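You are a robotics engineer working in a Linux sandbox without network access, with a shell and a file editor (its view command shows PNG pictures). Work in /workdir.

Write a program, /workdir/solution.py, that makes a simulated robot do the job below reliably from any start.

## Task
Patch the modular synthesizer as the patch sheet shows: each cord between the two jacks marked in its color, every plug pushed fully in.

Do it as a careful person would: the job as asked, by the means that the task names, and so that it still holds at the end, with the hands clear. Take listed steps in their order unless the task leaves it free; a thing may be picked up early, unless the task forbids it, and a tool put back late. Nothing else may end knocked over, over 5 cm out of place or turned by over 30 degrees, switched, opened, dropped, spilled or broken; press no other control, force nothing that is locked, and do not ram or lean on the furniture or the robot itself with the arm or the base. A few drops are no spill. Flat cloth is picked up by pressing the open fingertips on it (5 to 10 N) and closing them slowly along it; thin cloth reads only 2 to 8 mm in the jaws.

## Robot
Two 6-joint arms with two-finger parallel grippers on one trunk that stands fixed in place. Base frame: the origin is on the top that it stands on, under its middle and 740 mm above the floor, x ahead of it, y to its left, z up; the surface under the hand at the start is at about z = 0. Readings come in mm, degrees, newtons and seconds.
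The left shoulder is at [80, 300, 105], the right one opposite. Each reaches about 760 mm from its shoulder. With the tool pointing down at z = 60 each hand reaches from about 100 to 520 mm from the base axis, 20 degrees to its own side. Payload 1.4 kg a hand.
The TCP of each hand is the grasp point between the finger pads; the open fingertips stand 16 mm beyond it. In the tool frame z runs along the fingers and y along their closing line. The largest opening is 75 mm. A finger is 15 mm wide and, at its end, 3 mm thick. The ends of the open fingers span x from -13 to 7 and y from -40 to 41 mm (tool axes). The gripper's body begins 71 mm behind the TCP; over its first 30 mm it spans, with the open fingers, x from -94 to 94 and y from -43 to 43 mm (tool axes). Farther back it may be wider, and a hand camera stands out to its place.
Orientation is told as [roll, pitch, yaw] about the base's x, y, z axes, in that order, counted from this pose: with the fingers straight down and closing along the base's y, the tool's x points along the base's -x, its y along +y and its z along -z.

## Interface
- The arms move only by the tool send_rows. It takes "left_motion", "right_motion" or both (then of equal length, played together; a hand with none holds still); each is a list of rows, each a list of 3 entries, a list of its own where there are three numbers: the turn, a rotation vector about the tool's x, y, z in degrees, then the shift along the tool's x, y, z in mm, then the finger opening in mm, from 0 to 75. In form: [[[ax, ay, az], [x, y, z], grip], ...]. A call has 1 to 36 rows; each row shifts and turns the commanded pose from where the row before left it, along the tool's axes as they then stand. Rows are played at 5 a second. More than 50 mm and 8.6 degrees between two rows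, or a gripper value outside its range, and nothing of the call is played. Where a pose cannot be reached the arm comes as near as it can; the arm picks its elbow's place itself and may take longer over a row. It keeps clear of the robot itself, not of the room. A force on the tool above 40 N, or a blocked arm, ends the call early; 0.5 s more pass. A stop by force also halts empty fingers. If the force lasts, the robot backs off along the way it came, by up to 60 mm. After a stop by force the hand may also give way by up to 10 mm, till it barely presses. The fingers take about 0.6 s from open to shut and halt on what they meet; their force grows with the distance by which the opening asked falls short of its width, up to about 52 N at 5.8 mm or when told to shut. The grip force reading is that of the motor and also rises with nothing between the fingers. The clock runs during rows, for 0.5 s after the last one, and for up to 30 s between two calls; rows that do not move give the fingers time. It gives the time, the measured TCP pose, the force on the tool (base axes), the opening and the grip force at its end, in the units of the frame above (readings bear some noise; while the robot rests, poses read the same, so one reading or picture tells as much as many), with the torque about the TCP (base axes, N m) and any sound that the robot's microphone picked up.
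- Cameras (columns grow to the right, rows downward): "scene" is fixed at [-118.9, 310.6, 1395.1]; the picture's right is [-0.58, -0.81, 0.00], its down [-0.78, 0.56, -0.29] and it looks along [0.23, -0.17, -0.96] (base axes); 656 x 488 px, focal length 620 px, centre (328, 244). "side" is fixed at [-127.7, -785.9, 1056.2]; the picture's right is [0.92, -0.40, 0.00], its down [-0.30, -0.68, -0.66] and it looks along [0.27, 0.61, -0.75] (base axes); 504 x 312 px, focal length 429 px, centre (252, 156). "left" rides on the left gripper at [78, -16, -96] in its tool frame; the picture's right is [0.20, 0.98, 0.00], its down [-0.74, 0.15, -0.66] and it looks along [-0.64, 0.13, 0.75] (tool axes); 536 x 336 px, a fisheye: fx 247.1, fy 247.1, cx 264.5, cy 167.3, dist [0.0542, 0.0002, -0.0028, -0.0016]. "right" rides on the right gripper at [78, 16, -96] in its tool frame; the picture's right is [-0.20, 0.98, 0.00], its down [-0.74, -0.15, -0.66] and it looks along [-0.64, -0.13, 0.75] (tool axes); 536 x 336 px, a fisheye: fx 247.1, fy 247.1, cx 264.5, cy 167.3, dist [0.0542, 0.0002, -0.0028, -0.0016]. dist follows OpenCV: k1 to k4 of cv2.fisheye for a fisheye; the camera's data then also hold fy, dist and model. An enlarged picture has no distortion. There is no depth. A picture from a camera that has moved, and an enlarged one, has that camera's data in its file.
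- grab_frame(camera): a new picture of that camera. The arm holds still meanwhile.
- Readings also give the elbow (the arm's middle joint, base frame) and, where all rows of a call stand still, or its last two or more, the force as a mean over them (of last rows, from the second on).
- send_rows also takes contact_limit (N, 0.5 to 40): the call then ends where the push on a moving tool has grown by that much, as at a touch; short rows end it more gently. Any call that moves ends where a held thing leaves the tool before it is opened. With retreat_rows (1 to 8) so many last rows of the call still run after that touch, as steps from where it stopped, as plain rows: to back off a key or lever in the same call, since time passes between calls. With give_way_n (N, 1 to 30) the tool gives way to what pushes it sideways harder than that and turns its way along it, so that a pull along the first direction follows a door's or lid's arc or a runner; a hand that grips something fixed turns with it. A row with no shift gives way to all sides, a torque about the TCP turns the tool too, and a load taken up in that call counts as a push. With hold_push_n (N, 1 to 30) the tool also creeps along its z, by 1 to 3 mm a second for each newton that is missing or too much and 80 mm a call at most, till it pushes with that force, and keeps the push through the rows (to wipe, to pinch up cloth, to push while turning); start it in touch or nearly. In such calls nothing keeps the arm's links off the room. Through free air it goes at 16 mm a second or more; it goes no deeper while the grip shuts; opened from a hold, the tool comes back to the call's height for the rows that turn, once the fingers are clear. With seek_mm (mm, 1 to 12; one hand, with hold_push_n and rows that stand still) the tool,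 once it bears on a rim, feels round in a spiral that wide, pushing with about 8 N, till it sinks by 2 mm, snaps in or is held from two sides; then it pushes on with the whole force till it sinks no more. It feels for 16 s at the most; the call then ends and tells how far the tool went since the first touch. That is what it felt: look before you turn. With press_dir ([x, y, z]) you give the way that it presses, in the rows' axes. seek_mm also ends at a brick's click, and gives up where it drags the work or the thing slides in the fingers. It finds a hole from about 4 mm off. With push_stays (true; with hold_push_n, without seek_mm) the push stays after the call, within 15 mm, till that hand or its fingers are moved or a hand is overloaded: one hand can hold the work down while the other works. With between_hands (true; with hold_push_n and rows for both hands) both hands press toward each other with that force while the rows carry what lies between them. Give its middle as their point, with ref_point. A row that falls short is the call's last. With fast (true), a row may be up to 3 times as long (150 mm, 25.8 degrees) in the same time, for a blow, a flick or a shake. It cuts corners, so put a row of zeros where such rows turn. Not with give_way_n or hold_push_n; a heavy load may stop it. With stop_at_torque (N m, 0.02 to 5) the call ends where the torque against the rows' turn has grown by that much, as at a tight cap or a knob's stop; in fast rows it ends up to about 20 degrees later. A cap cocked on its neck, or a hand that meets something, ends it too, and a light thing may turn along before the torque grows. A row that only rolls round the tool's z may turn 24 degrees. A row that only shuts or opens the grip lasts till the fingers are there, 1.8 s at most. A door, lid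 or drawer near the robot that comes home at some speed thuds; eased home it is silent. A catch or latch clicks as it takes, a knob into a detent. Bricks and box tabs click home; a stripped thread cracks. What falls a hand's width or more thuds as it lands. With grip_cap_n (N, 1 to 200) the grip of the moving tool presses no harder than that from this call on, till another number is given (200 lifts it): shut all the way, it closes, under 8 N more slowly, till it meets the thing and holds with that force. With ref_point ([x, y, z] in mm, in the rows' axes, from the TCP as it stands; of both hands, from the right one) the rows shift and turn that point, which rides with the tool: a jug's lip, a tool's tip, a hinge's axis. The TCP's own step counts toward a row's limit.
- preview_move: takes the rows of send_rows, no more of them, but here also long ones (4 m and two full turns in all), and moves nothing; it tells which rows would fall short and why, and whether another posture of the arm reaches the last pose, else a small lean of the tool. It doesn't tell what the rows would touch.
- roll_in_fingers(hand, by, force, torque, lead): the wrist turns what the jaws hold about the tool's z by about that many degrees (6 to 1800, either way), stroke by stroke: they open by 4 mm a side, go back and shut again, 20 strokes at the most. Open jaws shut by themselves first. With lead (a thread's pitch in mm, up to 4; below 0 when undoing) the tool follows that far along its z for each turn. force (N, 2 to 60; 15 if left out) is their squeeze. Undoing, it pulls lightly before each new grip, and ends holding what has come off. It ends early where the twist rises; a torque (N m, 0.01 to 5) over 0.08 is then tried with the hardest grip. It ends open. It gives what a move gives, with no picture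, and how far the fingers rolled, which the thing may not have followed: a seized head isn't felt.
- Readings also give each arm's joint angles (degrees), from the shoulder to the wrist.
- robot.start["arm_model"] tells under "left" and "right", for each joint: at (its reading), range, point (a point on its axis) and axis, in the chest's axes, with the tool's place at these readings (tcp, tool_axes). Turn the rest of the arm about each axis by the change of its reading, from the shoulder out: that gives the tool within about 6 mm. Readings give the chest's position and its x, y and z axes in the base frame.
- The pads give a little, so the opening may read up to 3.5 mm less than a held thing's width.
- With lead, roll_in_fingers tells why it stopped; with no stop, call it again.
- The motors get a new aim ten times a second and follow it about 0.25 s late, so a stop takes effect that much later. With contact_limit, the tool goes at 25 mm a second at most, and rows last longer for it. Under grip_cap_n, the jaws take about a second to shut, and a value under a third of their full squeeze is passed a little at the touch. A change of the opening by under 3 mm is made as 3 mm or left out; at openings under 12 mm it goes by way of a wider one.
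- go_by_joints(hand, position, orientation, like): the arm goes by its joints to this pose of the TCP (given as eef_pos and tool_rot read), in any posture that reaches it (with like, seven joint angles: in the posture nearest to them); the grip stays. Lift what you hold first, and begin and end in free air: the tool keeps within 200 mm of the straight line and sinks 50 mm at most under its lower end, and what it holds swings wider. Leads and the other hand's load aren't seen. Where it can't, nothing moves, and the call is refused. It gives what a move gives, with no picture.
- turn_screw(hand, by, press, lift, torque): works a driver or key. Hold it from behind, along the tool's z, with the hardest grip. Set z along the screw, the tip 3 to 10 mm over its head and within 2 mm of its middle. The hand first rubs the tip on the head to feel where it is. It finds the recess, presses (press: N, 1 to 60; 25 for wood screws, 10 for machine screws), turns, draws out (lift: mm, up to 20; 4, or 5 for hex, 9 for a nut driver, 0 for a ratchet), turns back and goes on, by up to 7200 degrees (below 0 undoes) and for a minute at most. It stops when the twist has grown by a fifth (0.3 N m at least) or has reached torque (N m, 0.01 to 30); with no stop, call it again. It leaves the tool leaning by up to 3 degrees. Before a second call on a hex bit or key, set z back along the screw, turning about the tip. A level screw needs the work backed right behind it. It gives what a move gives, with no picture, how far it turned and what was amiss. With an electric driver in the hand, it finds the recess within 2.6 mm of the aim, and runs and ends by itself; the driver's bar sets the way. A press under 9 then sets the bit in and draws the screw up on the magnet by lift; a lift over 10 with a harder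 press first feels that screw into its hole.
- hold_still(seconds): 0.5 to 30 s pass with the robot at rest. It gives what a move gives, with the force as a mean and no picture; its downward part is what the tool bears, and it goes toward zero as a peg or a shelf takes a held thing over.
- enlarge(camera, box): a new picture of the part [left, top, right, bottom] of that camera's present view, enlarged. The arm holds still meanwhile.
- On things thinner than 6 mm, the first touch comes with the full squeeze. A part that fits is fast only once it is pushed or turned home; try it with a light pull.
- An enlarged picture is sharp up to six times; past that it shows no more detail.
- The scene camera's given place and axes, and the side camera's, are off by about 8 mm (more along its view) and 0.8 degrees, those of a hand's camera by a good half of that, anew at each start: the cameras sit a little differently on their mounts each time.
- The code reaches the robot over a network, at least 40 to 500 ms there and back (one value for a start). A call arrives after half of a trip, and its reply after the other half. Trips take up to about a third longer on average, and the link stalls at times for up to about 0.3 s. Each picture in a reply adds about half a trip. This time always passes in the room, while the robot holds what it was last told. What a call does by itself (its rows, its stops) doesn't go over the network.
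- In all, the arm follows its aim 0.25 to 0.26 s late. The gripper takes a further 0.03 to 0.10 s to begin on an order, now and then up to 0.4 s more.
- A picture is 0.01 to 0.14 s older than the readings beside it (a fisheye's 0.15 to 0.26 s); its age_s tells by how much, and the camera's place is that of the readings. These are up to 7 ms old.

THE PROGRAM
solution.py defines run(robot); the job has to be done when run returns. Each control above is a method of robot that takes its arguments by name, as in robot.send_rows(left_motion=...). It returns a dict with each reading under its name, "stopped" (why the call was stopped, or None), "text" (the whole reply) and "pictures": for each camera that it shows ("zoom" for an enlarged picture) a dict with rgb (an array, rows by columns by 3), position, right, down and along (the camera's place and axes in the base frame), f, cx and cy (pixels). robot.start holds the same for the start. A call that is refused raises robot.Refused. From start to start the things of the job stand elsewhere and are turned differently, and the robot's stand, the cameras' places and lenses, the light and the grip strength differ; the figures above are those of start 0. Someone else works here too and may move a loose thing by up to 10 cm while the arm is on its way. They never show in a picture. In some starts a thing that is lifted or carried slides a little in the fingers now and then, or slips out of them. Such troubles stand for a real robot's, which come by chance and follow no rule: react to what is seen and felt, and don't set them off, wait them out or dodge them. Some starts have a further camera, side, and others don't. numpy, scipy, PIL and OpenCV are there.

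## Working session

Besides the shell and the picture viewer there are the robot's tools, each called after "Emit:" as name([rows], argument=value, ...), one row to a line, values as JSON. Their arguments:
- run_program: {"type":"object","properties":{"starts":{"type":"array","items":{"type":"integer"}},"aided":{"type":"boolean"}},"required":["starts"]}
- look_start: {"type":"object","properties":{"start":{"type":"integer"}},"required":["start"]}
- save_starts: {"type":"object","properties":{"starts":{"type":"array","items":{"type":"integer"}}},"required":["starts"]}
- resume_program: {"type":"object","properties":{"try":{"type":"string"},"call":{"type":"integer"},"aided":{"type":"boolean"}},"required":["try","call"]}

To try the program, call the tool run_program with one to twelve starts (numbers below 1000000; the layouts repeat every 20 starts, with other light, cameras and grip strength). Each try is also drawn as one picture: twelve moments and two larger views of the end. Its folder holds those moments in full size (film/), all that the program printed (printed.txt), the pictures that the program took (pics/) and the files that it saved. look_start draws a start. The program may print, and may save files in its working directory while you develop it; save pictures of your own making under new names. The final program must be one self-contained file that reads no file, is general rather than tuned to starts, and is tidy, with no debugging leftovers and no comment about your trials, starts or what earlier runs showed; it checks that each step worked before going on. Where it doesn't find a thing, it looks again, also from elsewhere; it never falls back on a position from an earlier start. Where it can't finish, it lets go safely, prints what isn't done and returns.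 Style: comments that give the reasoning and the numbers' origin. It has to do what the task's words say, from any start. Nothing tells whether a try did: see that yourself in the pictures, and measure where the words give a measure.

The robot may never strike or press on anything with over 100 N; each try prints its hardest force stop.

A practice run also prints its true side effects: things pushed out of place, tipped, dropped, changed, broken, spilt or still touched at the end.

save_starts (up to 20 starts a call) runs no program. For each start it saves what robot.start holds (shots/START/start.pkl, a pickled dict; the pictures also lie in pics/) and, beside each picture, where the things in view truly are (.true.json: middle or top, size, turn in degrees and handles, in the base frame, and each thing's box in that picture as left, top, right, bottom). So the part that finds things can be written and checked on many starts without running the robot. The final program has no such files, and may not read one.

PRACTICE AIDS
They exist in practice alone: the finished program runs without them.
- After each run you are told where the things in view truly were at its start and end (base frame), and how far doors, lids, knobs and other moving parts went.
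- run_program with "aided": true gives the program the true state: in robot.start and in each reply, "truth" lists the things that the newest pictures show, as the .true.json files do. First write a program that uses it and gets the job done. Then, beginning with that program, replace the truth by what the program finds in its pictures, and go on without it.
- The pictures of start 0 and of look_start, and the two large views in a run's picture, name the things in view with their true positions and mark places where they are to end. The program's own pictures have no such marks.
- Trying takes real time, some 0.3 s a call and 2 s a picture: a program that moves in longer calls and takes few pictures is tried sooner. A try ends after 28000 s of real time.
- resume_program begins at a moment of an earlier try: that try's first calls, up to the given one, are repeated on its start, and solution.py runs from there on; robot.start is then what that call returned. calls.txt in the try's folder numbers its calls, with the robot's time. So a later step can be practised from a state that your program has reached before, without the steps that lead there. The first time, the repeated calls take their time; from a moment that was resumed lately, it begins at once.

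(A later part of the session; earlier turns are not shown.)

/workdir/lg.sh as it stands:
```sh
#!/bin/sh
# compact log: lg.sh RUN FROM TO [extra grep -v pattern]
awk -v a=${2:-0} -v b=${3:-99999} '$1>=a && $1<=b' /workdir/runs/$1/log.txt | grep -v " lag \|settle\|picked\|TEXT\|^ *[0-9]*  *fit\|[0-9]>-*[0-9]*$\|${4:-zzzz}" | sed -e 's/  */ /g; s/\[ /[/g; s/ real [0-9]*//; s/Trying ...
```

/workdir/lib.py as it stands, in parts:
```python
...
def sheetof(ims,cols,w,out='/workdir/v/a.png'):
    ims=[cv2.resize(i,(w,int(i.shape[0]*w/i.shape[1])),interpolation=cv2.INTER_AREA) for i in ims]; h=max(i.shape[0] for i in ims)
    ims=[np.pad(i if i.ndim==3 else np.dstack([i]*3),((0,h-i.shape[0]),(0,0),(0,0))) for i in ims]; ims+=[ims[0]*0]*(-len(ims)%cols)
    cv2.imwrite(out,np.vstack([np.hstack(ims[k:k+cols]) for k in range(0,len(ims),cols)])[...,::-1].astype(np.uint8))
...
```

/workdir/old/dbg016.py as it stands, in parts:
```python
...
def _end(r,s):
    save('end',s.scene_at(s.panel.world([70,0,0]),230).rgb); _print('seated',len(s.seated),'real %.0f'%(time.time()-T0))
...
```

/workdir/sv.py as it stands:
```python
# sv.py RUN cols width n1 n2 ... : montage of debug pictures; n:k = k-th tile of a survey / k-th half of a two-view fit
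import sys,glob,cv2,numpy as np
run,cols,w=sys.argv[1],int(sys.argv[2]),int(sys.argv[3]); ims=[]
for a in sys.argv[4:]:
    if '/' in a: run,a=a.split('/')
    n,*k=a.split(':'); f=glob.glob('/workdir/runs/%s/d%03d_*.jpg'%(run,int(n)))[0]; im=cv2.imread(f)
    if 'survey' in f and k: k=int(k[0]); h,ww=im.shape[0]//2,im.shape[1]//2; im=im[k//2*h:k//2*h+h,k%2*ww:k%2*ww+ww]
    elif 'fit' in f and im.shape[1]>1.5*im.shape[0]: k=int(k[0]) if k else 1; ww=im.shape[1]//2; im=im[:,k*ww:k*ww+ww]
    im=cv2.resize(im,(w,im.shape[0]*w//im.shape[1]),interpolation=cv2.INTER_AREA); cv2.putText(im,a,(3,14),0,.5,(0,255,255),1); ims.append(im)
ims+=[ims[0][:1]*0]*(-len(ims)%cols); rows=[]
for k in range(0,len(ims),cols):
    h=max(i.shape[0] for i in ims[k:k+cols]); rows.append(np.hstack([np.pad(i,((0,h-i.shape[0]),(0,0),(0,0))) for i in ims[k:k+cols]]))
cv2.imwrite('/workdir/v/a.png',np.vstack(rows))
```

Emit:
run_program(starts=[900,901,905,907,908,910,912,914,915,916,918,919])

```text
start 900: the program ran to its end; ended at 2533 s after 1396 calls; force stops 0; side effects: none; picture: runs/040_start900/film.png
truly, at the start (base frame, mm): red patch cord middle [389.0, -239.0, 12.0]; red patch plug middle [259.0, -228.0, 16.0], turned -86.0 degrees; red patch plug middle [262.0, -268.0, 16.0], turned -86.0 degrees; yellow patch cord middle [348.0, 330.0, 12.0]; yellow patch plug middle [218.0, 341.0, 16.0], turned -86.0 degrees; yellow patch plug middle [221.0, 301.0, 16.0], turned -86.0 degrees; blue patch cord middle [336.0, 490.0, 12.0]; blue patch plug middle [207.0, 500.0, 16.0], turned -86.0 degrees; blue patch plug middle [210.0, 461.0, 16.0], turned -86.0 degrees; green patch cord middle [342.0, 410.0, 12.0]; green patch plug middle [213.0, 421.0, 16.0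], turned -86.0 degrees; green patch plug middle [215.0, 381.0, 16.0], turned -86.0 degrees; orange patch cord middle [394.0, -318.0, 12.0]; orange patch plug middle [265.0, -308.0, 16.0], turned -86.0 degrees; orange patch plug middle [268.0, -347.0, 16.0], turned -86.0 degrees; purple patch cord middle [383.0, -159.0, 12.0]
truly, at the end (base frame, mm): red patch cord middle [260.0, 178.0, 86.0]; red patch plug middle [231.0, 230.0, 67.0], turned -56.0 degrees; red patch plug middle [283.0, 146.0, 67.0], turned -5.0 degrees; yellow patch cord middle [308.0, 112.0, 94.0]; yellow patch plug middle [289.0, 58.0, 67.0], turned -122.0 degrees; yellow patch plug middle [234.0, 186.0, 67.0], turned -79.0 degrees; blue patch cord middle [327.0, 54.0, 109.0]; blue patch plug middle [296.0, -30.0, 67.0], turned -130.0 degrees; blue patch plug middle [237.0, 142.0, 67.0], turned -48.0 degrees; green patch cord middle [327.0, 30.0, 91.0]; green patch plug middle [299.0, -74.0, 67.0], turned -103.0 degrees; green patch plug middle [243.0, 55.0, 67.0], turned -99.0 degrees; orange patch cord middle [300.0, 115.0, 99.0]; orange patch plug middle [247.0, 11.0, 67.0], turned -56.0 degrees; orange patch plug middle [286.0, 102.0, 67.0], turned 0.0 degrees; purple patch cord middle [305.0, 41.0, 122.0]

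start 901: the program ran to its end; ended at 2182 s after 1282 calls; force stops 0; side effects: none; picture: runs/040_start901/film.png
truly, at the start (base frame, mm): red patch cord middle [380.0, -247.0, 12.0]; red patch plug middle [252.0, -228.0, 16.0], turned -89.0 degrees; red patch plug middle [253.0, -268.0, 16.0], turned -89.0 degrees; yellow patch cord middle [373.0, 323.0, 12.0]; yellow patch plug middle [245.0, 342.0, 16.0], turned -89.0 degrees; yellow patch plug middle [245.0, 302.0, 16.0], turned -89.0 degrees; blue patch cord middle [371.0, 483.0, 12.0]; blue patch plug middle [242.0, 502.0, 16.0], turned -89.0 degrees; blue patch plug middle [243.0, 462.0, 16.0], turned -89.0 degrees; green patch cord middle [372.0, 404.0, 12.0]; green patch plug middle [243.0, 422.0, 16.0], turned -89.0 degrees; green patch plug middle [244.0, 382.0, 16.0], turned -89.0 degrees; orange patch cord middle [382.0, -327.0, 12.0]; orange patch plug middle [253.0, -308.0, 16.0], turned -89.0 degrees; orange patch plug middle [254.0, -348.0, 16.0], turned -89.0 degrees; purple patch cord middle [379.0, -167.0, 12.0]
truly, at the end (base frame, mm): red patch cord middle [310.0, 224.0, 103.0]; red patch plug middle [298.0, 143.0, 67.0], turned -100.0 degrees; red patch plug middle [250.0, 231.0, 67.0], turned -30.0 degrees; yellow patch cord middle [327.0, 112.0, 107.0]; yellow patch plug middle [299.0, 55.0, 67.0], turned -97.0 degrees; yellow patch plug middle [251.0, 187.0, 67.0], turned -82.0 degrees; blue patch cord middle [324.0, 70.0, 128.0]; blue patch plug middle [300.0, -33.0, 67.0], turned -100.0 degrees; blue patch plug middle [252.0, 143.0, 67.0], turned -76.0 degrees; green patch cord middle [302.0, -11.0, 93.0]; green patch plug middle [301.0, -77.0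, 67.0], turned -143.0 degrees; green patch plug middle [253.0, 55.0, 67.0], turned -107.0 degrees; orange patch cord middle [337.0, 66.0, 103.0]; orange patch plug middle [254.0, 11.0, 67.0], turned -100.0 degrees; orange patch plug middle [298.0, 99.0, 67.0], turned -38.0 degrees; purple patch cord middle [312.0, 35.0, 136.0]

start 905: the program ran to its end; ended at 2020 s after 1354 calls; force stops 1, the hardest at 40 N; side effects: none; picture: runs/040_start905/film.png
truly, at the start (base frame, mm): red patch cord middle [375.0, -245.0, 12.0]; red patch plug middle [246.0, -229.0, 16.0], turned -88.0 degrees; red patch plug middle [248.0, -269.0, 16.0], turned -88.0 degrees; yellow patch cord middle [353.0, 325.0, 12.0]; yellow patch plug middle [225.0, 340.0, 16.0], turned -88.0 degrees; yellow patch plug middle [226.0, 300.0, 16.0], turned -88.0 degrees; blue patch cord middle [347.0, 485.0, 12.0]; blue patch plug middle [218.0, 500.0, 16.0], turned -88.0 degrees; blue patch plug middle [220.0, 460.0, 16.0], turned -88.0 degrees; green patch cord middle [350.0, 405.0, 12.0]; green patch plug middle [222.0, 420.0, 16.0], turned -88.0 degrees; green patch plug middle [223.0, 380.0, 16.0], turned -88.0 degrees; orange patch cord middle [378.0, -324.0, 12.0]; orange patch plug middle [249.0, -309.0, 16.0], turned -88.0 degrees; orange patch plug middle [251.0, -349.0, 16.0], turned -88.0 degrees; purple patch cord middle [372.0, -164.0, 12.0]
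truly, at the end (base frame, mm): red patch cord middle [277.0, 219.0, 88.0]; red patch plug middle [233.0, 229.0, 67.0], turned -52.0 degrees; red patch plug middle [282.0, 143.0, 67.0], turned 2.0 degrees; yellow patch cord middle [313.0, 114.0, 101.0]; yellow patch plug middle [285.0, 55.0, 67.0], turned -121.0 degrees; yellow patch plug middle [235.0, 185.0, 67.0], turned -108.0 degrees; blue patch cord middle [313.0, 71.0, 123.0]; blue patch plug middle [289.0, -32.0, 67.0], turned -127.0 degrees; blue patch plug middle [236.0, 141.0, 67.0], turned -74.0 degrees; green patch cord middle [288.0, -7.0, 86.0]; green patch plug middle [291.0, -77.0, 67.0], turned -131.0 degrees; green patch plug middle [240.0, 54.0, 67.0], turned -102.0 degrees; orange patch cord middle [324.0, 64.0, 105.0]; orange patch plug middle [241.0, 10.0, 67.0], turned -92.0 degrees; orange patch plug middle [284.0, 99.0, 67.0], turned -83.0 degrees; purple patch cord middle [301.0, 37.0, 130.0]

start 907: the program ran to its end; ended at 2087 s after 1412 calls; force stops 0; side effects: none; picture: runs/040_start907/film.png
truly, at the start (base frame, mm): red patch cord middle [375.0, -240.0, 12.0]; red patch plug middle [247.0, -221.0, 16.0], turned -90.0 degrees; red patch plug middle [247.0, -261.0, 16.0], turned -90.0 degrees; yellow patch cord middle [371.0, 330.0, 12.0]; yellow patch plug middle [243.0, 349.0, 16.0], turned -90.0 degrees; yellow patch plug middle [243.0, 309.0, 16.0], turned -90.0 degrees; blue patch cord middle [370.0, 490.0, 12.0]; blue patch plug middle [242.0, 509.0, 16.0], turned -90.0 degrees; blue patch plug middle [242.0, 469.0, 16.0], turned -90.0 degrees; green patch cord middle [371.0, 411.0, 12.0]; green patch plug middle [242.0, 429.0, 16.0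], turned -90.0 degrees; green patch plug middle [243.0, 389.0, 16.0], turned -90.0 degrees; orange patch cord middle [376.0, -320.0, 12.0]; orange patch plug middle [247.0, -301.0, 16.0], turned -90.0 degrees; orange patch plug middle [248.0, -341.0, 16.0], turned -90.0 degrees; purple patch cord middle [375.0, -160.0, 12.0]
truly, at the end (base frame, mm): red patch cord middle [301.0, 257.0, 82.0]; red patch plug middle [248.0, 238.0, 67.0], turned -81.0 degrees; red patch plug middle [295.0, 151.0, 67.0], turned -18.0 degrees; yellow patch cord middle [324.0, 122.0, 100.0]; yellow patch plug middle [295.0, 63.0, 67.0], turned -123.0 degrees; yellow patch plug middle [249.0, 194.0, 67.0], turned -111.0 degrees; blue patch cord middle [330.0, 53.0, 105.0]; blue patch plug middle [296.0, -25.0, 67.0], turned -160.0 degrees; blue patch plug middle [249.0, 151.0, 67.0], turned -93.0 degrees; green patch cord middle [287.0, -2.0, 89.0]; green patch plug middle [296.0, -69.0, 67.0], turned -143.0 degrees; green patch plug middle [249.0, 63.0, 67.0], turned -108.0 degrees; orange patch cord middle [327.0, 96.0, 111.0]; orange patch plug middle [250.0, 19.0, 67.0], turned -70.0 degrees; orange patch plug middle [295.0, 107.0, 67.0], turned -79.0 degrees; purple patch cord middle [309.0, 48.0, 119.0]

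start 908: the program ran to its end; ended at 2125 s after 1326 calls; force stops 0; side effects: none; picture: runs/040_start908/film.png
truly, at the start (base frame, mm): red patch cord middle [383.0, -148.0, 12.0]; red patch plug middle [255.0, -126.0, 16.0], turned -91.0 degrees; red patch plug middle [254.0, -166.0, 16.0], turned -91.0 degrees; yellow patch cord middle [390.0, 422.0, 12.0]; yellow patch plug middle [262.0, 444.0, 16.0], turned -91.0 degrees; yellow patch plug middle [261.0, 404.0, 16.0], turned -91.0 degrees; blue patch cord middle [391.0, 582.0, 12.0]; blue patch plug middle [264.0, 604.0, 16.0], turned -91.0 degrees; blue patch plug middle [263.0, 564.0, 16.0], turned -91.0 degrees; green patch cord middle [390.0, 503.0, 12.0]; green patch plug middle [263.0, 524.0, 16.0], turned -91.0 degrees; green patch plug middle [262.0, 484.0, 16.0], turned -91.0 degrees; orange patch cord middle [382.0, -227.0, 12.0]; orange patch plug middle [254.0, -206.0, 16.0], turned -91.0 degrees; orange patch plug middle [253.0, -246.0, 16.0], turned -91.0 degrees; purple patch cord middle [384.0, -68.0, 12.0]
truly, at the end (base frame, mm): red patch cord middle [342.0, 311.0, 98.0]; red patch plug middle [310.0, 244.0, 67.0], turned -74.0 degrees; red patch plug middle [265.0, 333.0, 67.0], turned -107.0 degrees; yellow patch cord middle [340.0, 219.0, 112.0]; yellow patch plug middle [308.0, 156.0, 67.0], turned -96.0 degrees; yellow patch plug middle [264.0, 289.0, 67.0], turned -91.0 degrees; blue patch cord middle [345.0, 163.0, 106.0]; blue patch plug middle [307.0, 68.0, 67.0], turned 167.0 degrees; blue patch plug middle [264.0, 245.0, 67.0], turned -57.0 degrees; green patch cord middle [348.0, 99.0, 103.0]; green patch plug middle [307.0, 24.0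, 67.0], turned -101.0 degrees; green patch plug middle [262.0, 157.0, 67.0], turned -76.0 degrees; orange patch cord middle [347.0, 171.0, 105.0]; orange patch plug middle [262.0, 113.0, 67.0], turned -81.0 degrees; orange patch plug middle [309.0, 200.0, 67.0], turned -62.0 degrees; purple patch cord middle [325.0, 139.0, 127.0]

start 910: the program ran to its end; ended at 2237 s after 1381 calls; force stops 0; side effects: none; picture: runs/040_start910/film.png
truly, at the start (base frame, mm): red patch cord middle [360.0, -204.0, 12.0]; red patch plug middle [232.0, -180.0, 16.0], turned -92.0 degrees; red patch plug middle [231.0, -220.0, 16.0], turned -92.0 degrees; yellow patch cord middle [376.0, 366.0, 12.0]; yellow patch plug middle [249.0, 390.0, 16.0], turned -92.0 degrees; yellow patch plug middle [247.0, 350.0, 16.0], turned -92.0 degrees; blue patch cord middle [381.0, 526.0, 12.0]; blue patch plug middle [253.0, 550.0, 16.0], turned -92.0 degrees; blue patch plug middle [252.0, 510.0, 16.0], turned -92.0 degrees; green patch cord middle [378.0, 447.0, 12.0]; green patch plug middle [251.0, 470.0, 16.0], turned -92.0 degrees; green patch plug middle [250.0, 430.0, 16.0], turned -92.0 degrees; orange patch cord middle [358.0, -283.0, 12.0]; orange patch plug middle [230.0, -260.0, 16.0], turned -92.0 degrees; orange patch plug middle [229.0, -300.0, 16.0], turned -92.0 degrees; purple patch cord middle [362.0, -123.0, 12.0]
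truly, at the end (base frame, mm): red patch cord middle [299.0, 253.0, 82.0]; red patch plug middle [250.0, 279.0, 67.0], turned -58.0 degrees; red patch plug middle [293.0, 189.0, 67.0], turned 18.0 degrees; yellow patch cord middle [328.0, 169.0, 104.0]; yellow patch plug middle [291.0, 102.0, 67.0], turned -98.0 degrees; yellow patch plug middle [249.0, 235.0, 67.0], turned -63.0 degrees; blue patch cord middle [317.0, 116.0, 126.0]; blue patch plug middle [288.0, 14.0, 67.0], turned -132.0 degrees; blue patch plug middle [247.0, 191.0, 67.0], turned -77.0 degrees; green patch cord middle [303.0, 25.0, 92.0]; green patch plug middle [245.0, 103.0, 67.0], turned -108.0 degrees; green patch plug middle [287.0, -31.0, 67.0], turned -105.0 degrees; orange patch cord middle [254.0, 156.0, 99.0]; orange patch plug middle [244.0, 59.0, 67.0], turned -73.0 degrees; orange patch plug middle [292.0, 146.0, 67.0], turned -37.0 degrees; purple patch cord middle [298.0, 100.0, 133.0]

start 912: the program ran to its end; ended at 2045 s after 1346 calls; force stops 1, the hardest at 40 N; side effects: none; picture: runs/040_start912/film.png
truly, at the start (base frame, mm): red patch cord middle [367.0, -253.0, 12.0]; red patch plug middle [239.0, -229.0, 16.0], turned -92.0 degrees; red patch plug middle [238.0, -269.0, 16.0], turned -92.0 degrees; yellow patch cord middle [382.0, 317.0, 12.0]; yellow patch plug middle [255.0, 341.0, 16.0], turned -92.0 degrees; yellow patch plug middle [253.0, 301.0, 16.0], turned -92.0 degrees; blue patch cord middle [386.0, 477.0, 12.0]; blue patch plug middle [259.0, 501.0, 16.0], turned -92.0 degrees; blue patch plug middle [258.0, 461.0, 16.0], turned -92.0 degrees; green patch cord middle [384.0, 397.0, 12.0]; green patch plug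 middle [257.0, 421.0, 16.0], turned -92.0 degrees; green patch plug middle [256.0, 381.0, 16.0], turned -92.0 degrees; orange patch cord middle [364.0, -333.0, 12.0]; orange patch plug middle [237.0, -309.0, 16.0], turned -92.0 degrees; orange patch plug middle [236.0, -349.0, 16.0], turned -92.0 degrees; purple patch cord middle [369.0, -173.0, 12.0]
truly, at the end (base frame, mm): red patch cord middle [277.0, 171.0, 87.0]; red patch plug middle [256.0, 230.0, 67.0], turned -56.0 degrees; red patch plug middle [300.0, 141.0, 67.0], turned 11.0 degrees; yellow patch cord middle [325.0, 101.0, 102.0]; yellow patch plug middle [297.0, 53.0, 67.0], turned -96.0 degrees; yellow patch plug middle [255.0, 185.0, 67.0], turned -84.0 degrees; blue patch cord middle [325.0, 69.0, 124.0]; blue patch plug middle [295.0, -35.0, 67.0], turned -70.0 degrees; blue patch plug middle [254.0, 142.0, 67.0], turned -107.0 degrees; green patch cord middle [317.0, 15.0, 91.0]; green patch plug middle [294.0, -79.0, 67.0], turned -160.0 degrees; green patch plug middle [251.0, 54.0, 67.0], turned -106.0 degrees; orange patch cord middle [336.0, 45.0, 108.0]; orange patch plug middle [250.0, 10.0, 67.0], turned -83.0 degrees; orange patch plug middle [298.0, 96.0, 67.0], turned -72.0 degrees; purple patch cord middle [313.0, 30.0, 130.0]

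start 914: the program ran to its end; ended at 2268 s after 1349 calls; force stops 0; side effects: none; picture: runs/040_start914/film.png
truly, at the start (base frame, mm): red patch cord middle [375.0, -239.0, 12.0]; red patch plug middle [247.0, -221.0, 16.0], turned -89.0 degrees; red patch plug middle [247.0, -261.0, 16.0], turned -89.0 degrees; yellow patch cord middle [364.0, 331.0, 12.0]; yellow patch plug middle [236.0, 348.0, 16.0], turned -89.0 degrees; yellow patch plug middle [236.0, 308.0, 16.0], turned -89.0 degrees; blue patch cord middle [361.0, 491.0, 12.0]; blue patch plug middle [233.0, 508.0, 16.0], turned -89.0 degrees; blue patch plug middle [233.0, 468.0, 16.0], turned -89.0 degrees; green patch cord middle [363.0, 411.0, 12.0]; green patch plug middle [234.0, 428.0, 16.0], turned -89.0 degrees; green patch plug middle [235.0, 389.0, 16.0], turned -89.0 degrees; orange patch cord middle [377.0, -319.0, 12.0]; orange patch plug middle [248.0, -301.0, 16.0], turned -89.0 degrees; orange patch plug middle [249.0, -341.0, 16.0], turned -89.0 degrees; purple patch cord middle [374.0, -159.0, 12.0]
truly, at the end (base frame, mm): red patch cord middle [290.0, 198.0, 87.0]; red patch plug middle [242.0, 238.0, 67.0], turned -66.0 degrees; red patch plug middle [290.0, 150.0, 67.0], turned -74.0 degrees; yellow patch cord middle [320.0, 112.0, 106.0]; yellow patch plug middle [291.0, 62.0, 67.0], turned -94.0 degrees; yellow patch plug middle [243.0, 193.0, 67.0], turned -81.0 degrees; blue patch cord middle [322.0, 68.0, 120.0]; blue patch plug middle [293.0, -26.0, 67.0], turned -129.0 degrees; blue patch plug middle [244.0, 149.0, 67.0], turned -76.0 degrees; green patch cord middle [301.0, -7.0, 94.0]; green patch plug middle [294.0, -70.0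, 67.0], turned -102.0 degrees; green patch plug middle [246.0, 62.0, 67.0], turned -108.0 degrees; orange patch cord middle [321.0, 94.0, 108.0]; orange patch plug middle [246.0, 18.0, 67.0], turned -79.0 degrees; orange patch plug middle [291.0, 106.0, 67.0], turned -88.0 degrees; purple patch cord middle [305.0, 44.0, 133.0]

start 915: the program ran to its end; ended at 2758 s after 1722 calls; force stops 0; side effects: none; picture: runs/040_start915/film.png
truly, at the start (base frame, mm): red patch cord middle [373.0, -97.0, 12.0]; red patch plug middle [245.0, -77.0, 16.0], turned -90.0 degrees; red patch plug middle [245.0, -117.0, 16.0], turned -90.0 degrees; yellow patch cord middle [371.0, 473.0, 12.0]; yellow patch plug middle [243.0, 493.0, 16.0], turned -90.0 degrees; yellow patch plug middle [243.0, 453.0, 16.0], turned -90.0 degrees; blue patch cord middle [370.0, 633.0, 12.0]; blue patch plug middle [242.0, 653.0, 16.0], turned -90.0 degrees; blue patch plug middle [242.0, 613.0, 16.0], turned -90.0 degrees; green patch cord middle [371.0, 553.0, 12.0]; green patch plug middle [242.0, 573.0, 16.0], turned -90.0 degrees; green patch plug middle [243.0, 533.0, 16.0], turned -90.0 degrees; orange patch cord middle [373.0, -177.0, 12.0]; orange patch plug middle [245.0, -157.0, 16.0], turned -90.0 degrees; orange patch plug middle [245.0, -197.0, 16.0], turned -90.0 degrees; purple patch cord middle [373.0, -17.0, 12.0]
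truly, at the end (base frame, mm): red patch cord middle [323.0, 364.0, 91.0]; red patch plug middle [293.0, 294.0, 67.0], turned -51.0 degrees; red patch plug middle [247.0, 381.0, 67.0], turned -70.0 degrees; yellow patch cord middle [330.0, 299.0, 108.0]; yellow patch plug middle [294.0, 206.0, 67.0], turned 17.0 degrees; yellow patch plug middle [247.0, 337.0, 67.0], turned -10.0 degrees; blue patch cord middle [328.0, 193.0, 120.0]; blue patch plug middle [294.0, 118.0, 67.0], turned -104.0 degrees; blue patch plug middle [247.0, 294.0, 67.0], turned -17.0 degrees; green patch cord middle [316.0, 142.0, 98.0]; green patch plug middle [294.0, 74.0, 67.0], turned -133.0 degrees; green patch plug middle [248.0, 205.0, 67.0], turned -66.0 degrees; orange patch cord middle [314.0, 244.0, 100.0]; orange patch plug middle [248.0, 162.0, 67.0], turned -51.0 degrees; orange patch plug middle [294.0, 250.0, 67.0], turned -169.0 degrees; purple patch cord middle [308.0, 195.0, 113.0]

start 916: the program ran to its end; ended at 2252 s after 1420 calls; force stops 0; side effects: none; picture: runs/040_start916/film.png
truly, at the start (base frame, mm): red patch cord middle [384.0, -145.0, 12.0]; red patch plug middle [256.0, -125.0, 16.0], turned -90.0 degrees; red patch plug middle [256.0, -165.0, 16.0], turned -90.0 degrees; yellow patch cord middle [384.0, 425.0, 12.0]; yellow patch plug middle [256.0, 445.0, 16.0], turned -90.0 degrees; yellow patch plug middle [256.0, 405.0, 16.0], turned -90.0 degrees; blue patch cord middle [384.0, 585.0, 12.0]; blue patch plug middle [256.0, 605.0, 16.0], turned -90.0 degrees; blue patch plug middle [256.0, 565.0, 16.0], turned -90.0 degrees; green patch cord middle [384.0, 505.0, 12.0]; green patch plug middle [256.0, 525.0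, 16.0], turned -90.0 degrees; green patch plug middle [256.0, 485.0, 16.0], turned -90.0 degrees; orange patch cord middle [384.0, -225.0, 12.0]; orange patch plug middle [256.0, -205.0, 16.0], turned -90.0 degrees; orange patch plug middle [256.0, -245.0, 16.0], turned -90.0 degrees; purple patch cord middle [384.0, -65.0, 12.0]
truly, at the end (base frame, mm): red patch cord middle [333.0, 321.0, 95.0]; red patch plug middle [306.0, 246.0, 67.0], turned -75.0 degrees; red patch plug middle [260.0, 334.0, 67.0], turned -89.0 degrees; yellow patch cord middle [336.0, 237.0, 109.0]; yellow patch plug middle [306.0, 158.0, 67.0], turned -127.0 degrees; yellow patch plug middle [260.0, 290.0, 67.0], turned -61.0 degrees; blue patch cord middle [345.0, 166.0, 123.0]; blue patch plug middle [306.0, 70.0, 67.0], turned -98.0 degrees; blue patch plug middle [260.0, 246.0, 67.0], turned -75.0 degrees; green patch cord middle [334.0, 99.0, 103.0]; green patch plug middle [306.0, 26.0, 67.0], turned -129.0 degrees; green patch plug middle [260.0, 158.0, 67.0], turned -79.0 degrees; orange patch cord middle [347.0, 159.0, 104.0]; orange patch plug middle [260.0, 114.0, 67.0], turned -58.0 degrees; orange patch plug middle [306.0, 202.0, 67.0], turned -54.0 degrees; purple patch cord middle [303.0, 104.0, 117.0]

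start 918: the program ran to its end; ended at 2158 s after 1453 calls; force stops 0; side effects: none; picture: runs/040_start918/film.png
truly, at the start (base frame, mm): red patch cord middle [365.0, -144.0, 12.0]; red patch plug middle [237.0, -123.0, 16.0], turned -90.0 degrees; red patch plug middle [237.0, -162.0, 16.0], turned -90.0 degrees; yellow patch cord middle [370.0, 426.0, 12.0]; yellow patch plug middle [242.0, 447.0, 16.0], turned -90.0 degrees; yellow patch plug middle [242.0, 407.0, 16.0], turned -90.0 degrees; blue patch cord middle [371.0, 586.0, 12.0]; blue patch plug middle [243.0, 607.0, 16.0], turned -90.0 degrees; blue patch plug middle [243.0, 567.0, 16.0], turned -90.0 degrees; green patch cord middle [371.0, 507.0, 12.0]; green patch plug middle [243.0, 527.0, 16.0], turned -90.0 degrees; green patch plug middle [242.0, 487.0, 16.0], turned -90.0 degrees; orange patch cord middle [364.0, -224.0, 12.0]; orange patch plug middle [236.0, -203.0, 16.0], turned -90.0 degrees; orange patch plug middle [236.0, -243.0, 16.0], turned -90.0 degrees; purple patch cord middle [366.0, -64.0, 12.0]
truly, at the end (base frame, mm): red patch cord middle [320.0, 317.0, 95.0]; red patch plug middle [290.0, 248.0, 67.0], turned -61.0 degrees; red patch plug middle [245.0, 336.0, 67.0], turned -128.0 degrees; yellow patch cord middle [320.0, 244.0, 110.0]; yellow patch plug middle [290.0, 160.0, 67.0], turned -96.0 degrees; yellow patch plug middle [245.0, 292.0, 67.0], turned -15.0 degrees; blue patch cord middle [327.0, 167.0, 129.0]; blue patch plug middle [289.0, 72.0, 67.0], turned -69.0 degrees; blue patch plug middle [244.0, 248.0, 67.0], turned -58.0 degrees; green patch cord middle [293.0, 84.0, 92.0]; green patch plug middle [288.0, 28.0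, 67.0], turned -71.0 degrees; green patch plug middle [244.0, 160.0, 67.0], turned -103.0 degrees; orange patch cord middle [329.0, 144.0, 111.0]; orange patch plug middle [243.0, 116.0, 67.0], turned -59.0 degrees; orange patch plug middle [290.0, 204.0, 67.0], turned -81.0 degrees; purple patch cord middle [285.0, 107.0, 118.0]

start 919: the program ran to its end; ended at 3299 s after 2056 calls; force stops 0; side effects: none; picture: runs/040_start919/film.png
truly, at the start (base frame, mm): red patch cord middle [377.0, -191.0, 12.0]; red patch plug middle [249.0, -173.0, 16.0], turned -89.0 degrees; red patch plug middle [250.0, -213.0, 16.0], turned -89.0 degrees; yellow patch cord middle [366.0, 379.0, 12.0]; yellow patch plug middle [237.0, 397.0, 16.0], turned -89.0 degrees; yellow patch plug middle [238.0, 357.0, 16.0], turned -89.0 degrees; blue patch cord middle [363.0, 539.0, 12.0]; blue patch plug middle [234.0, 557.0, 16.0], turned -89.0 degrees; blue patch plug middle [235.0, 517.0, 16.0], turned -89.0 degrees; green patch cord middle [364.0, 460.0, 12.0]; green patch plug middle [236.0, 477.0, 16.0], turned -89.0 degrees; green patch plug middle [237.0, 437.0, 16.0], turned -89.0 degrees; orange patch cord middle [379.0, -270.0, 12.0]; orange patch plug middle [250.0, -253.0, 16.0], turned -89.0 degrees; orange patch plug middle [251.0, -293.0, 16.0], turned -89.0 degrees; purple patch cord middle [376.0, -111.0, 12.0]
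truly, at the end (base frame, mm): red patch cord middle [298.0, 239.0, 94.0]; red patch plug middle [245.0, 278.0, 67.0], turned -18.0 degrees; red patch plug middle [295.0, 193.0, 67.0], turned -37.0 degrees; yellow patch cord middle [319.0, 161.0, 97.0]; yellow patch plug middle [300.0, 105.0, 67.0], turned -132.0 degrees; yellow patch plug middle [247.0, 234.0, 67.0], turned -68.0 degrees; blue patch cord middle [338.0, 110.0, 118.0]; blue patch plug middle [305.0, 17.0, 67.0], turned -66.0 degrees; blue patch plug middle [249.0, 190.0, 67.0], turned -75.0 degrees; green patch cord middle [329.0, 45.0, 101.0]; green patch plug middle [307.0, -27.0, 67.0], turned -128.0 degrees; green patch plug middle [254.0, 103.0, 67.0], turned -82.0 degrees; orange patch cord middle [340.0, 88.0, 115.0]; orange patch plug middle [257.0, 59.0, 67.0], turned -94.0 degrees; orange patch plug middle [298.0, 149.0, 67.0], turned -111.0 degrees; purple patch cord middle [242.0, 71.0, 187.0]
```

```bash
cd /workdir; for s in 900 901 905 907 908 910 912 914 915 916 918 919; do echo "== $s"; cat runs/040_start$s/printed.txt | head -20; grep -h '!!\|END\|CRASH\|REDO\|DRAW\|missed\|MOVED\|heard' runs/040_start$s/log.txt | cut -c1-160; done; cat lib.py | head -40
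```

```text
== 900
 409    missed: the plug did not find back jack 3
1340    missed: the plug did not find front jack 5
1912    REDO 2
2532 !! All cords are patched and all plugs are home. 122
2532 END seated 12 previews 42 real 3017
== 901
1475    missed: the plug did not find back jack 4
2181 !! All cords are patched and all plugs are home. 122
2181 END seated 12 previews 24 real 2717
== 905
1291    missed: the plug did not find back jack 7
2019 !! All cords are patched and all plugs are home. 121
2019 END seated 12 previews 73 real 2489
== 907
 573 !! Trying again: a cord holds the hand back. 32
1552    missed: the tip is not where it was seen
1605    missed: the plug did not go into front jack 4
1617 !! Trying again: no jack is within reach. 100
2087 !! All cords are patched and all plugs are home. 138
2087 END seated 12 previews 41 real 2663
== 908
1556 !! Trying again: the blue plug has turned in the fingers. 89
1655    missed: the plug has slid in the fingers
2124 !! All cords are patched and all plugs are home. 128
2124 END seated 12 previews 62 real 2582
== 910
1941 !! Trying again: the purple plug has turned in the fingers. 105
2236 !! All cords are patched and all plugs are home. 126
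2236 END seated 12 previews 61 real 2632
== 912
 838 !! Trying again: the green plug has turned in the fingers. 50
1727 !! Trying again: the right arm stopped (stopped in row 4 (right hand): the held thing left the tool; the commanded pose is now the measured one). 108
1811 !! Trying again: the left arm stopped (stopped in row 4 (left hand): the held thing left the tool; the commanded pose is now the measured one). 117
2045 !! All cords are patched and all plugs are home. 139
2045 END seated 12 previews 54 real 2545
== 914
1543    missed: the plug did not find back jack 4
2268 !! All cords are patched and all plugs are home. 122
2268 END seated 12 previews 67 real 2674
== 915
 700    missed: the plug did not go into back jack 5
 712 !! Trying again: the left arm stopped (stopped in row 7 (left hand): the held thing left the tool; the commanded pose is now the measured one). 36
 768 !! Trying again: the yellow plug was not taken as it should be. 40
1297    REDO 4
1644    missed: the plug did not find front jack 7
1667    missed: the plug has slid in the fingers
1679 !! Trying again: a cord holds the hand back. 87
1762 !! Trying again: the orange plug was not taken as it should be. 92
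1976    missed: the plug did not go into back jack 4
2757 !! All cords are patched and all plugs are home. 155
2757 END seated 12 previews 124 real 3307
== 916
1734 !! Trying again: a purple plug is out of reach. 97
1870  DRAW OUT purple
1894    heard  pop
2252 !! All cords are patched and all plugs are home. 139
2252 END seated 12 previews 82 real 2599
== 918
1760 !! Trying again: the purple plug cannot be taken like this. 102
1772  DRAW OUT purple
1800    heard  pop
2158 !! All cords are patched and all plugs are home. 128
2158 END seated 12 previews 135 real 2634
== 919
 639    missed: the plug did not find front jack 2
 858    missed: the plug did not find back jack 5
2076 !! Trying again: the purple plug is not as it was seen. 123
2518 !! Trying again: the purple plug is not as it was seen. 169
2749 !! Trying again: the purple plug is not as it was seen. 190
2941  DRAW OUT purple
2971    heard  pop
3199   PANEL MOVED [251.9 124.8  61. ]
3298 !! All cords are patched and all plugs are home. 232
3298 END seated 12 previews 139 real 3254
import glob,pickle,json,sys,time
for f in sorted(glob.glob('/workdir/m/*.py')): exec(compile(open(f).read(),f,'exec'))
np.set_printoptions(precision=1,suppress=True,linewidth=160)
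def revive(o):
    if isinstance(o,dict) and 'cls' in o:
        x=object.__new__(globals()[o['cls']]); x.__dict__.update(o)
        if o['cls']=='View':
            x.maps={}; x.blurred={}
            if x.rgb.ndim<3: x.rgb=cv2.imdecode(x.rgb,1)[...,::-1].copy()
        return x
    if isinstance(o,dict): return {k:revive(v) for k,v in o.items()}
    if isinstance(o,(list,tuple)): return [revive(i) for i in o]
    return o
def load(f): return revive(pickle.load(open(f,'rb')))
def start(n): return pickle.load(open(f'/workdir/shots/{n}/start.pkl','rb'))
def sheetof(ims,cols,w,out='/workdir/v/a.png'):
    ims=[cv2.resize(i,(w,int(i.shape[0]*w/i.shape[1])),interpolation=cv2.INTER_AREA) for i in ims]; h=max(i.shape[0] for i in ims)
    ims=[np.pad(i if i.ndim==3 else np.dstack([i]*3),((0,h-i.shape[0]),(0,0),(0,0))) for i in ims]; ims+=[ims[0]*0]*(-len(ims)%cols)
    cv2.imwrite(out,np.vstack([np.hstack(ims[k:k+cols]) for k in range(0,len(ims),cols)])[...,::-1].astype(np.uint8))
def dots(im,uv,c=(255,0,255),r=1):
    for u in np.reshape(uv,(-1,2)): cv2.circle(im,tuple(int(round(x*16)) for x in u),int(r*16),c,-1,cv2.LINE_AA,4)
    return im
def pic(f):
    j=json.load(open(f.replace('.png','.json'))); j['rgb']=cv2.imread(f)[...,::-1].copy(); return j
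def run_tiles(run):
    "panel and the surveys' tiles of a run"
    fs=sorted(glob.glob('/workdir/runs/%s/pics/*.png'%run),key=lambda f:int(f.split('/')[-1].split('_')[0]))
    sc=View(pic([f for f in fs if 'scene' in f][1])); z=[]
    for f in fs:
        if 'zoom' in f and json.load(open(f.replace('.png','.json')))['position'][2]>900: z.append(f)
    pan=Panel([View(pic(f)) for f in z[:2]],*rough_panel(sc))
    z=z[3:]; return pan,[[f for f in z[k:k+4]] for k in range(0,len(z)-3,4)]
```

```bash
cd /workdir && python3 -c "
from lib import *
ims=[cv2.imread(glob.glob('runs/040_start%d/d*_end.jpg'%s)[0])[...,::-1] for s in (900,901,905,907,908,910,912,914,915,916,918,919)]
sheetof(ims,4,480)
"; F='s/close [0-9]* [^|]*/close/g; s/|LAG \[[^|]*//g; s/\(|close[ 0-9]*\)\{3,\}/|closeN/g'; sh lg.sh 040_start919 1700 3300 | sed "$F" | cut -c1-520
```

```text
|Pn4 29.8 snap F14,21,21,2|b0|SEATED 2
1714  95 3/3 b[84 281 -45] az80 z10|pick l|floor 8.4 z24.7 e0.4 [1 0.3]|held 98 [0 0] a16 s0.31 a16|held 99 [2 4] a17 s0.31 a16|held 100 [2 4] a17 s0.30 a17|held 101 [-4 11] a73 T[]/6|enter 14|back 3.5 102|t1.1|t7.5|e 18.2|az 180|Pn3 30.3 snap F18,19,2|back -1.25 103|SEATED 14
1847  104 2/2 p[8 -265 -45] az179 z6 p[9 -225 -45] az180 z2|closeN|pick r|close|close|!! the purple plug is not as it was seen 123
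2087  124 1/2 p[9 -265 -45] az179 z8|closeN|pick r|floor 3.2 z24.3 e0.4 [-0.1 0.4]|held 143 [0 9] a24|held 144 [0 8] a24|held 145 [-3 11] a67 T[]/1|enter 6|back -1.0 146|t0.2|t9.6|e 18.2|az 171|Pn3 29.9 snap F20,19,2|b0|SEATED 6
2349  148 1/1 p[15 -204 -45] az185 z-2|closeN|pick r|close 167|close 168|!! the purple plug is not as it was seen 169
2529  170 0/1|closeN|pick r|close 188|close 189|!! the purple plug is not as it was seen 190
2766  191 0/1|closeN|DRAW OUT purple|reach 6|b0|heard pop|took r [-2 5] az 164|held 209 [-2 6] a67 T[]/1|enter 6|b0|t1.0|t10.5|e 18.0|az 170|Pn3 30.0 snap F18,19,2|b0|SEATED 6
3060  212 1/1 p[69 -343 -45] az275 z9|pick r|floor 2.4 z24.1 e0.8 [-0.5 -1.2]|held 215 [0 8] a26|held 216 [-1 9] a25|held 217 [-5 12] a67 T[]/1|enter 3|b0|t0.6|t1.4|t8.6|e 18.7|az 250|Pn4 31.0 snap F22,23,19,2|b0|SEATED 3|PANEL MOVED [251.9 124.8 61 ]
3199  220 0/0|inspect 0|inspect 1|b0|inspect 2|b0|inspect 10|b0|inspect 3|b0|inspect 11|b0|inspect 4|b0|inspect 12|b0|inspect 5|b0|inspect 6|b0|inspect 14|b0|inspect 15|b0|!! All cords are patched and all plugs are home 232|END seated 12 previews 139
```

View /workdir/v/a.png

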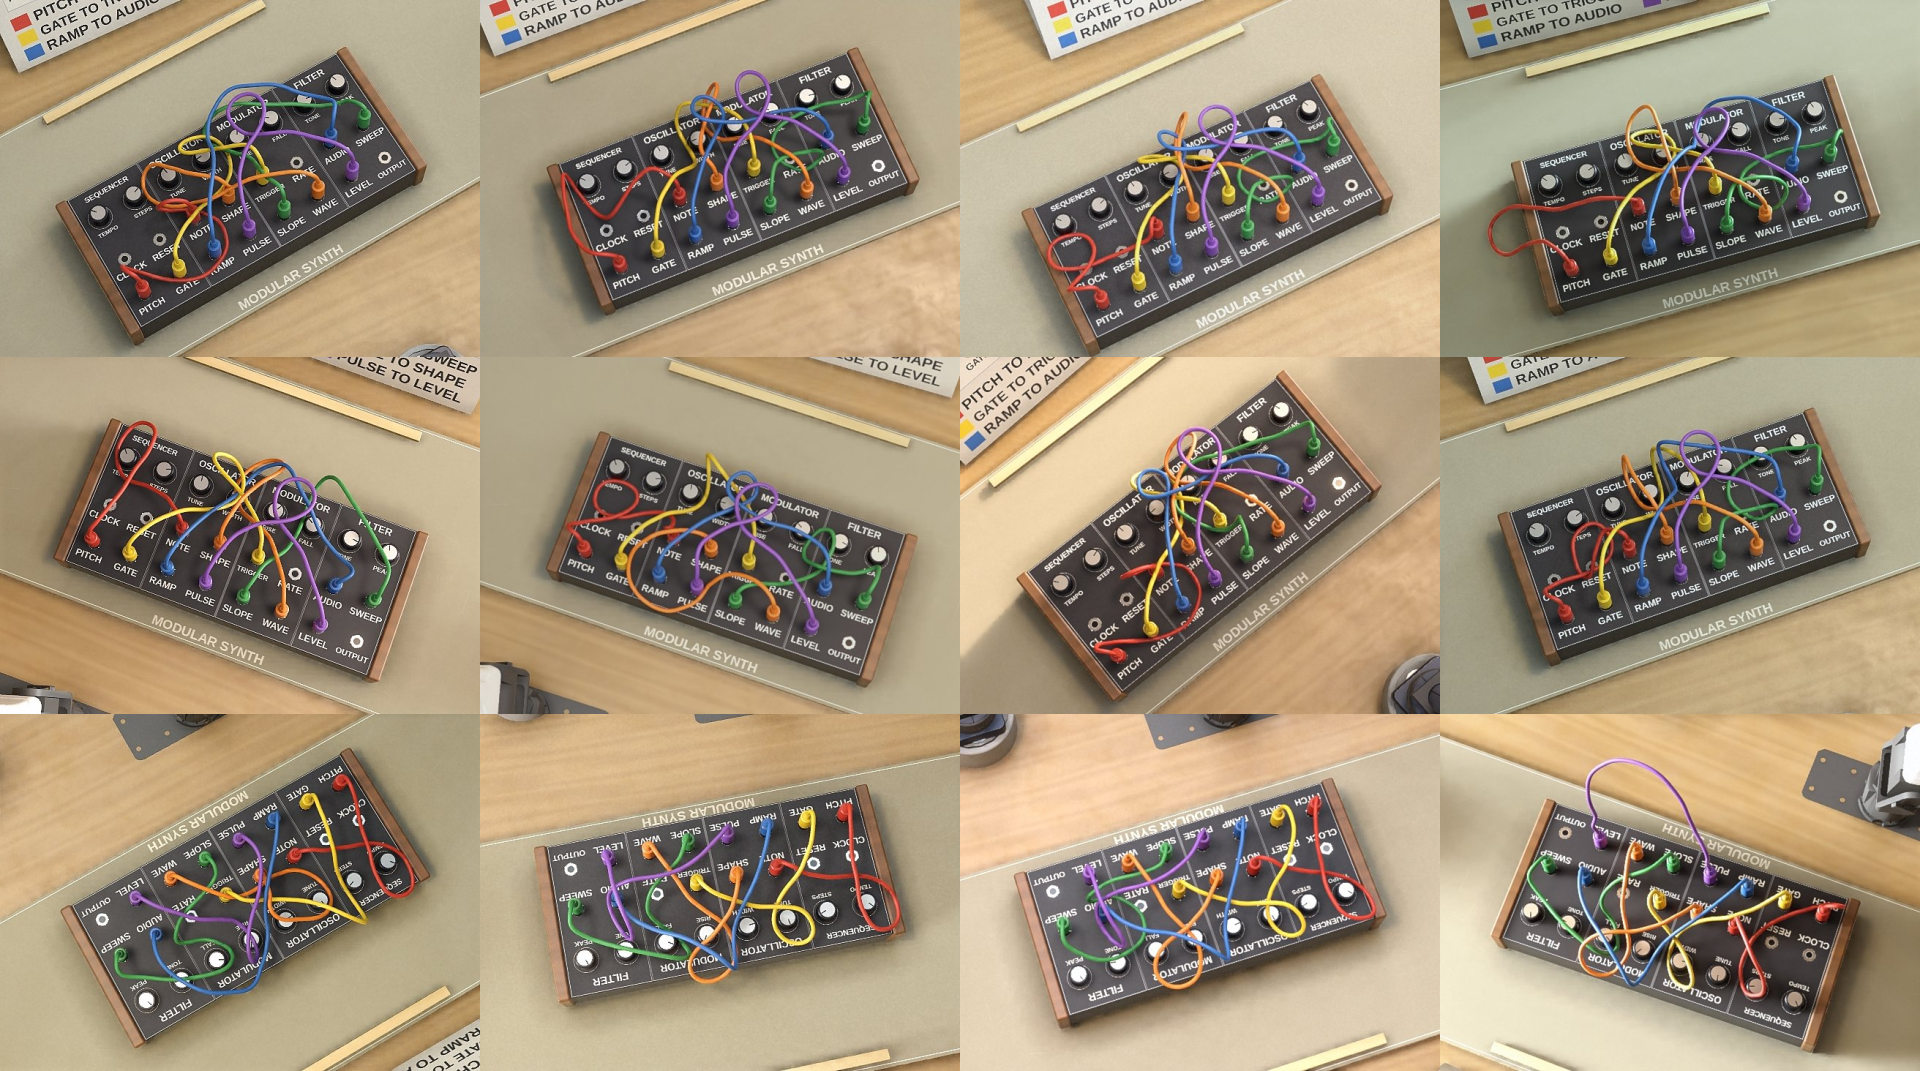

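```bash
cd /workdir && grep -n 'fit\|close\|SURVEY' runs/040_start919/log.txt | sed -n '/^[0-9]*:18[0-9][0-9]/,$p' | cut -c1-170 | head -90; python3 sv.py 040_start919 3 640 104 119 120 148 165 166
```

```text
380:1847 SURVEY 104 2/2 p[   8 -265  -45] az179 r1 z6 p[   9 -225  -45] az180 r3 z2 real 2272
381:1858   close 105 p[  10 -265  -45] az179 r-0 z5
382:1877   close 106
383:1881   close 107
384:1886   close 108
385:1911   close 109
386:1931   close 110
387:1940   close 111
388:1958   close 112 p[   9 -263  -45] az176 r2 z4
389:1979   close 113
390:1984   close 114
391:2000   close 115
392:2006   close 116 p[   9 -265  -45] az179 r-1 z7
393:2023   close 117
394:2038   close 118
395:2056   close 119
397:2076      fit 120 p[   8 -228  -38] az174 r-7 s0.18 [-6, -11]
398:2076   close 121 p[   9 -265  -45] az179 r-1 z8 p[   9 -263  -45] az33 r1 z-5 p[   8 -227  -45] az175 r-3 z-5
399:2076   close 122 p[   8 -265  -45] az180 r-1 z6 p[   9 -263  -45] az19 r0 z-4
401:2087 SURVEY 124 1/2 p[   9 -265  -45] az179 r-1 z8 real 2381
402:2099   close 125 p[  10 -265  -45] az179 r0 z5
403:2104   close 126 p[  10 -264  -45] az179 r-1 z6
404:2110   close 127
405:2115   close 128
406:2120   close 129
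407:2125   close 130
408:2142   close 131
409:2147   close 132
410:2154   close 133
411:2178   close 134
412:2199   close 135
413:2207   close 136
414:2216   close 137
415:2221   close 138
416:2226   close 139
417:2231   close 140
419:2251      fit 141 p[   8 -264  -43] az180 r-2 s0.30 [7, 1]
420:2254      fit 142 p[   9 -264  -43] az180 r-2 s0.29 [8]
443:2349 SURVEY 148 1/1 p[  15 -204  -45] az185 r-6 z-2 real 2586
444:2361   close 149
445:2366   close 150
446:2371   close 151
447:2376   close 152
448:2381   close 153
449:2386   close 154 p[ 85 -45   7] az164 r0 z-4
450:2392   close 155
451:2410   close 156
452:2414   close 157 p[ 178 -255  -44] az339 r-1 z-4
453:2422   close 158
454:2446   close 159
455:2466   close 160
456:2474   close 161
457:2483   close 162
458:2488   close 163
459:2493   close 164
460:2498   close 165
462:2518      fit 166 p[  14 -207  -39] az175 r-8 s0.17 [-11, -12]
463:2518   close 167
464:2518   close 168
466:2529 SURVEY 170 0/1 real 2684
467:2541   close 171 p[  19 -200  -45] az169 r9 z-5
468:2546   close 172
469:2566   close 173
470:2571   close 174 p[  31 -124    7] az337 r5 z-4
471:2589   close 175
472:2607   close 176 p[ 179 -255  -44] az338 r-4 z-2
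473:2625   close 177
474:2648   close 178
475:2665   close 179
476:2673   close 180
477:2694   close 181
478:2701   close 182
479:2710   close 183
480:2715   close 184
481:2720   close 185
482:2725   close 186
484:2749      fit 187 p[ 179 -255  -44] az339 r-5 s-0.04 [-22, -22]
485:2749   close 188
486:2749   close 189
488:2766 SURVEY 191 0/1 real 2784
489:2776   close 192
490:2781   close 193 p[ 134 -133    7] az189 r3 z-6 p[ 193 -114  -45] az190 r1 z-6 p[ 147 -133    8] az328 r6 z-5
491:2804   close 194
492:2812   close 195
493:2818   close 196
494:2837   close 197
495:2843   close 198
496:2861   close 199
497:2866   close 200
498:2874   close 201
```

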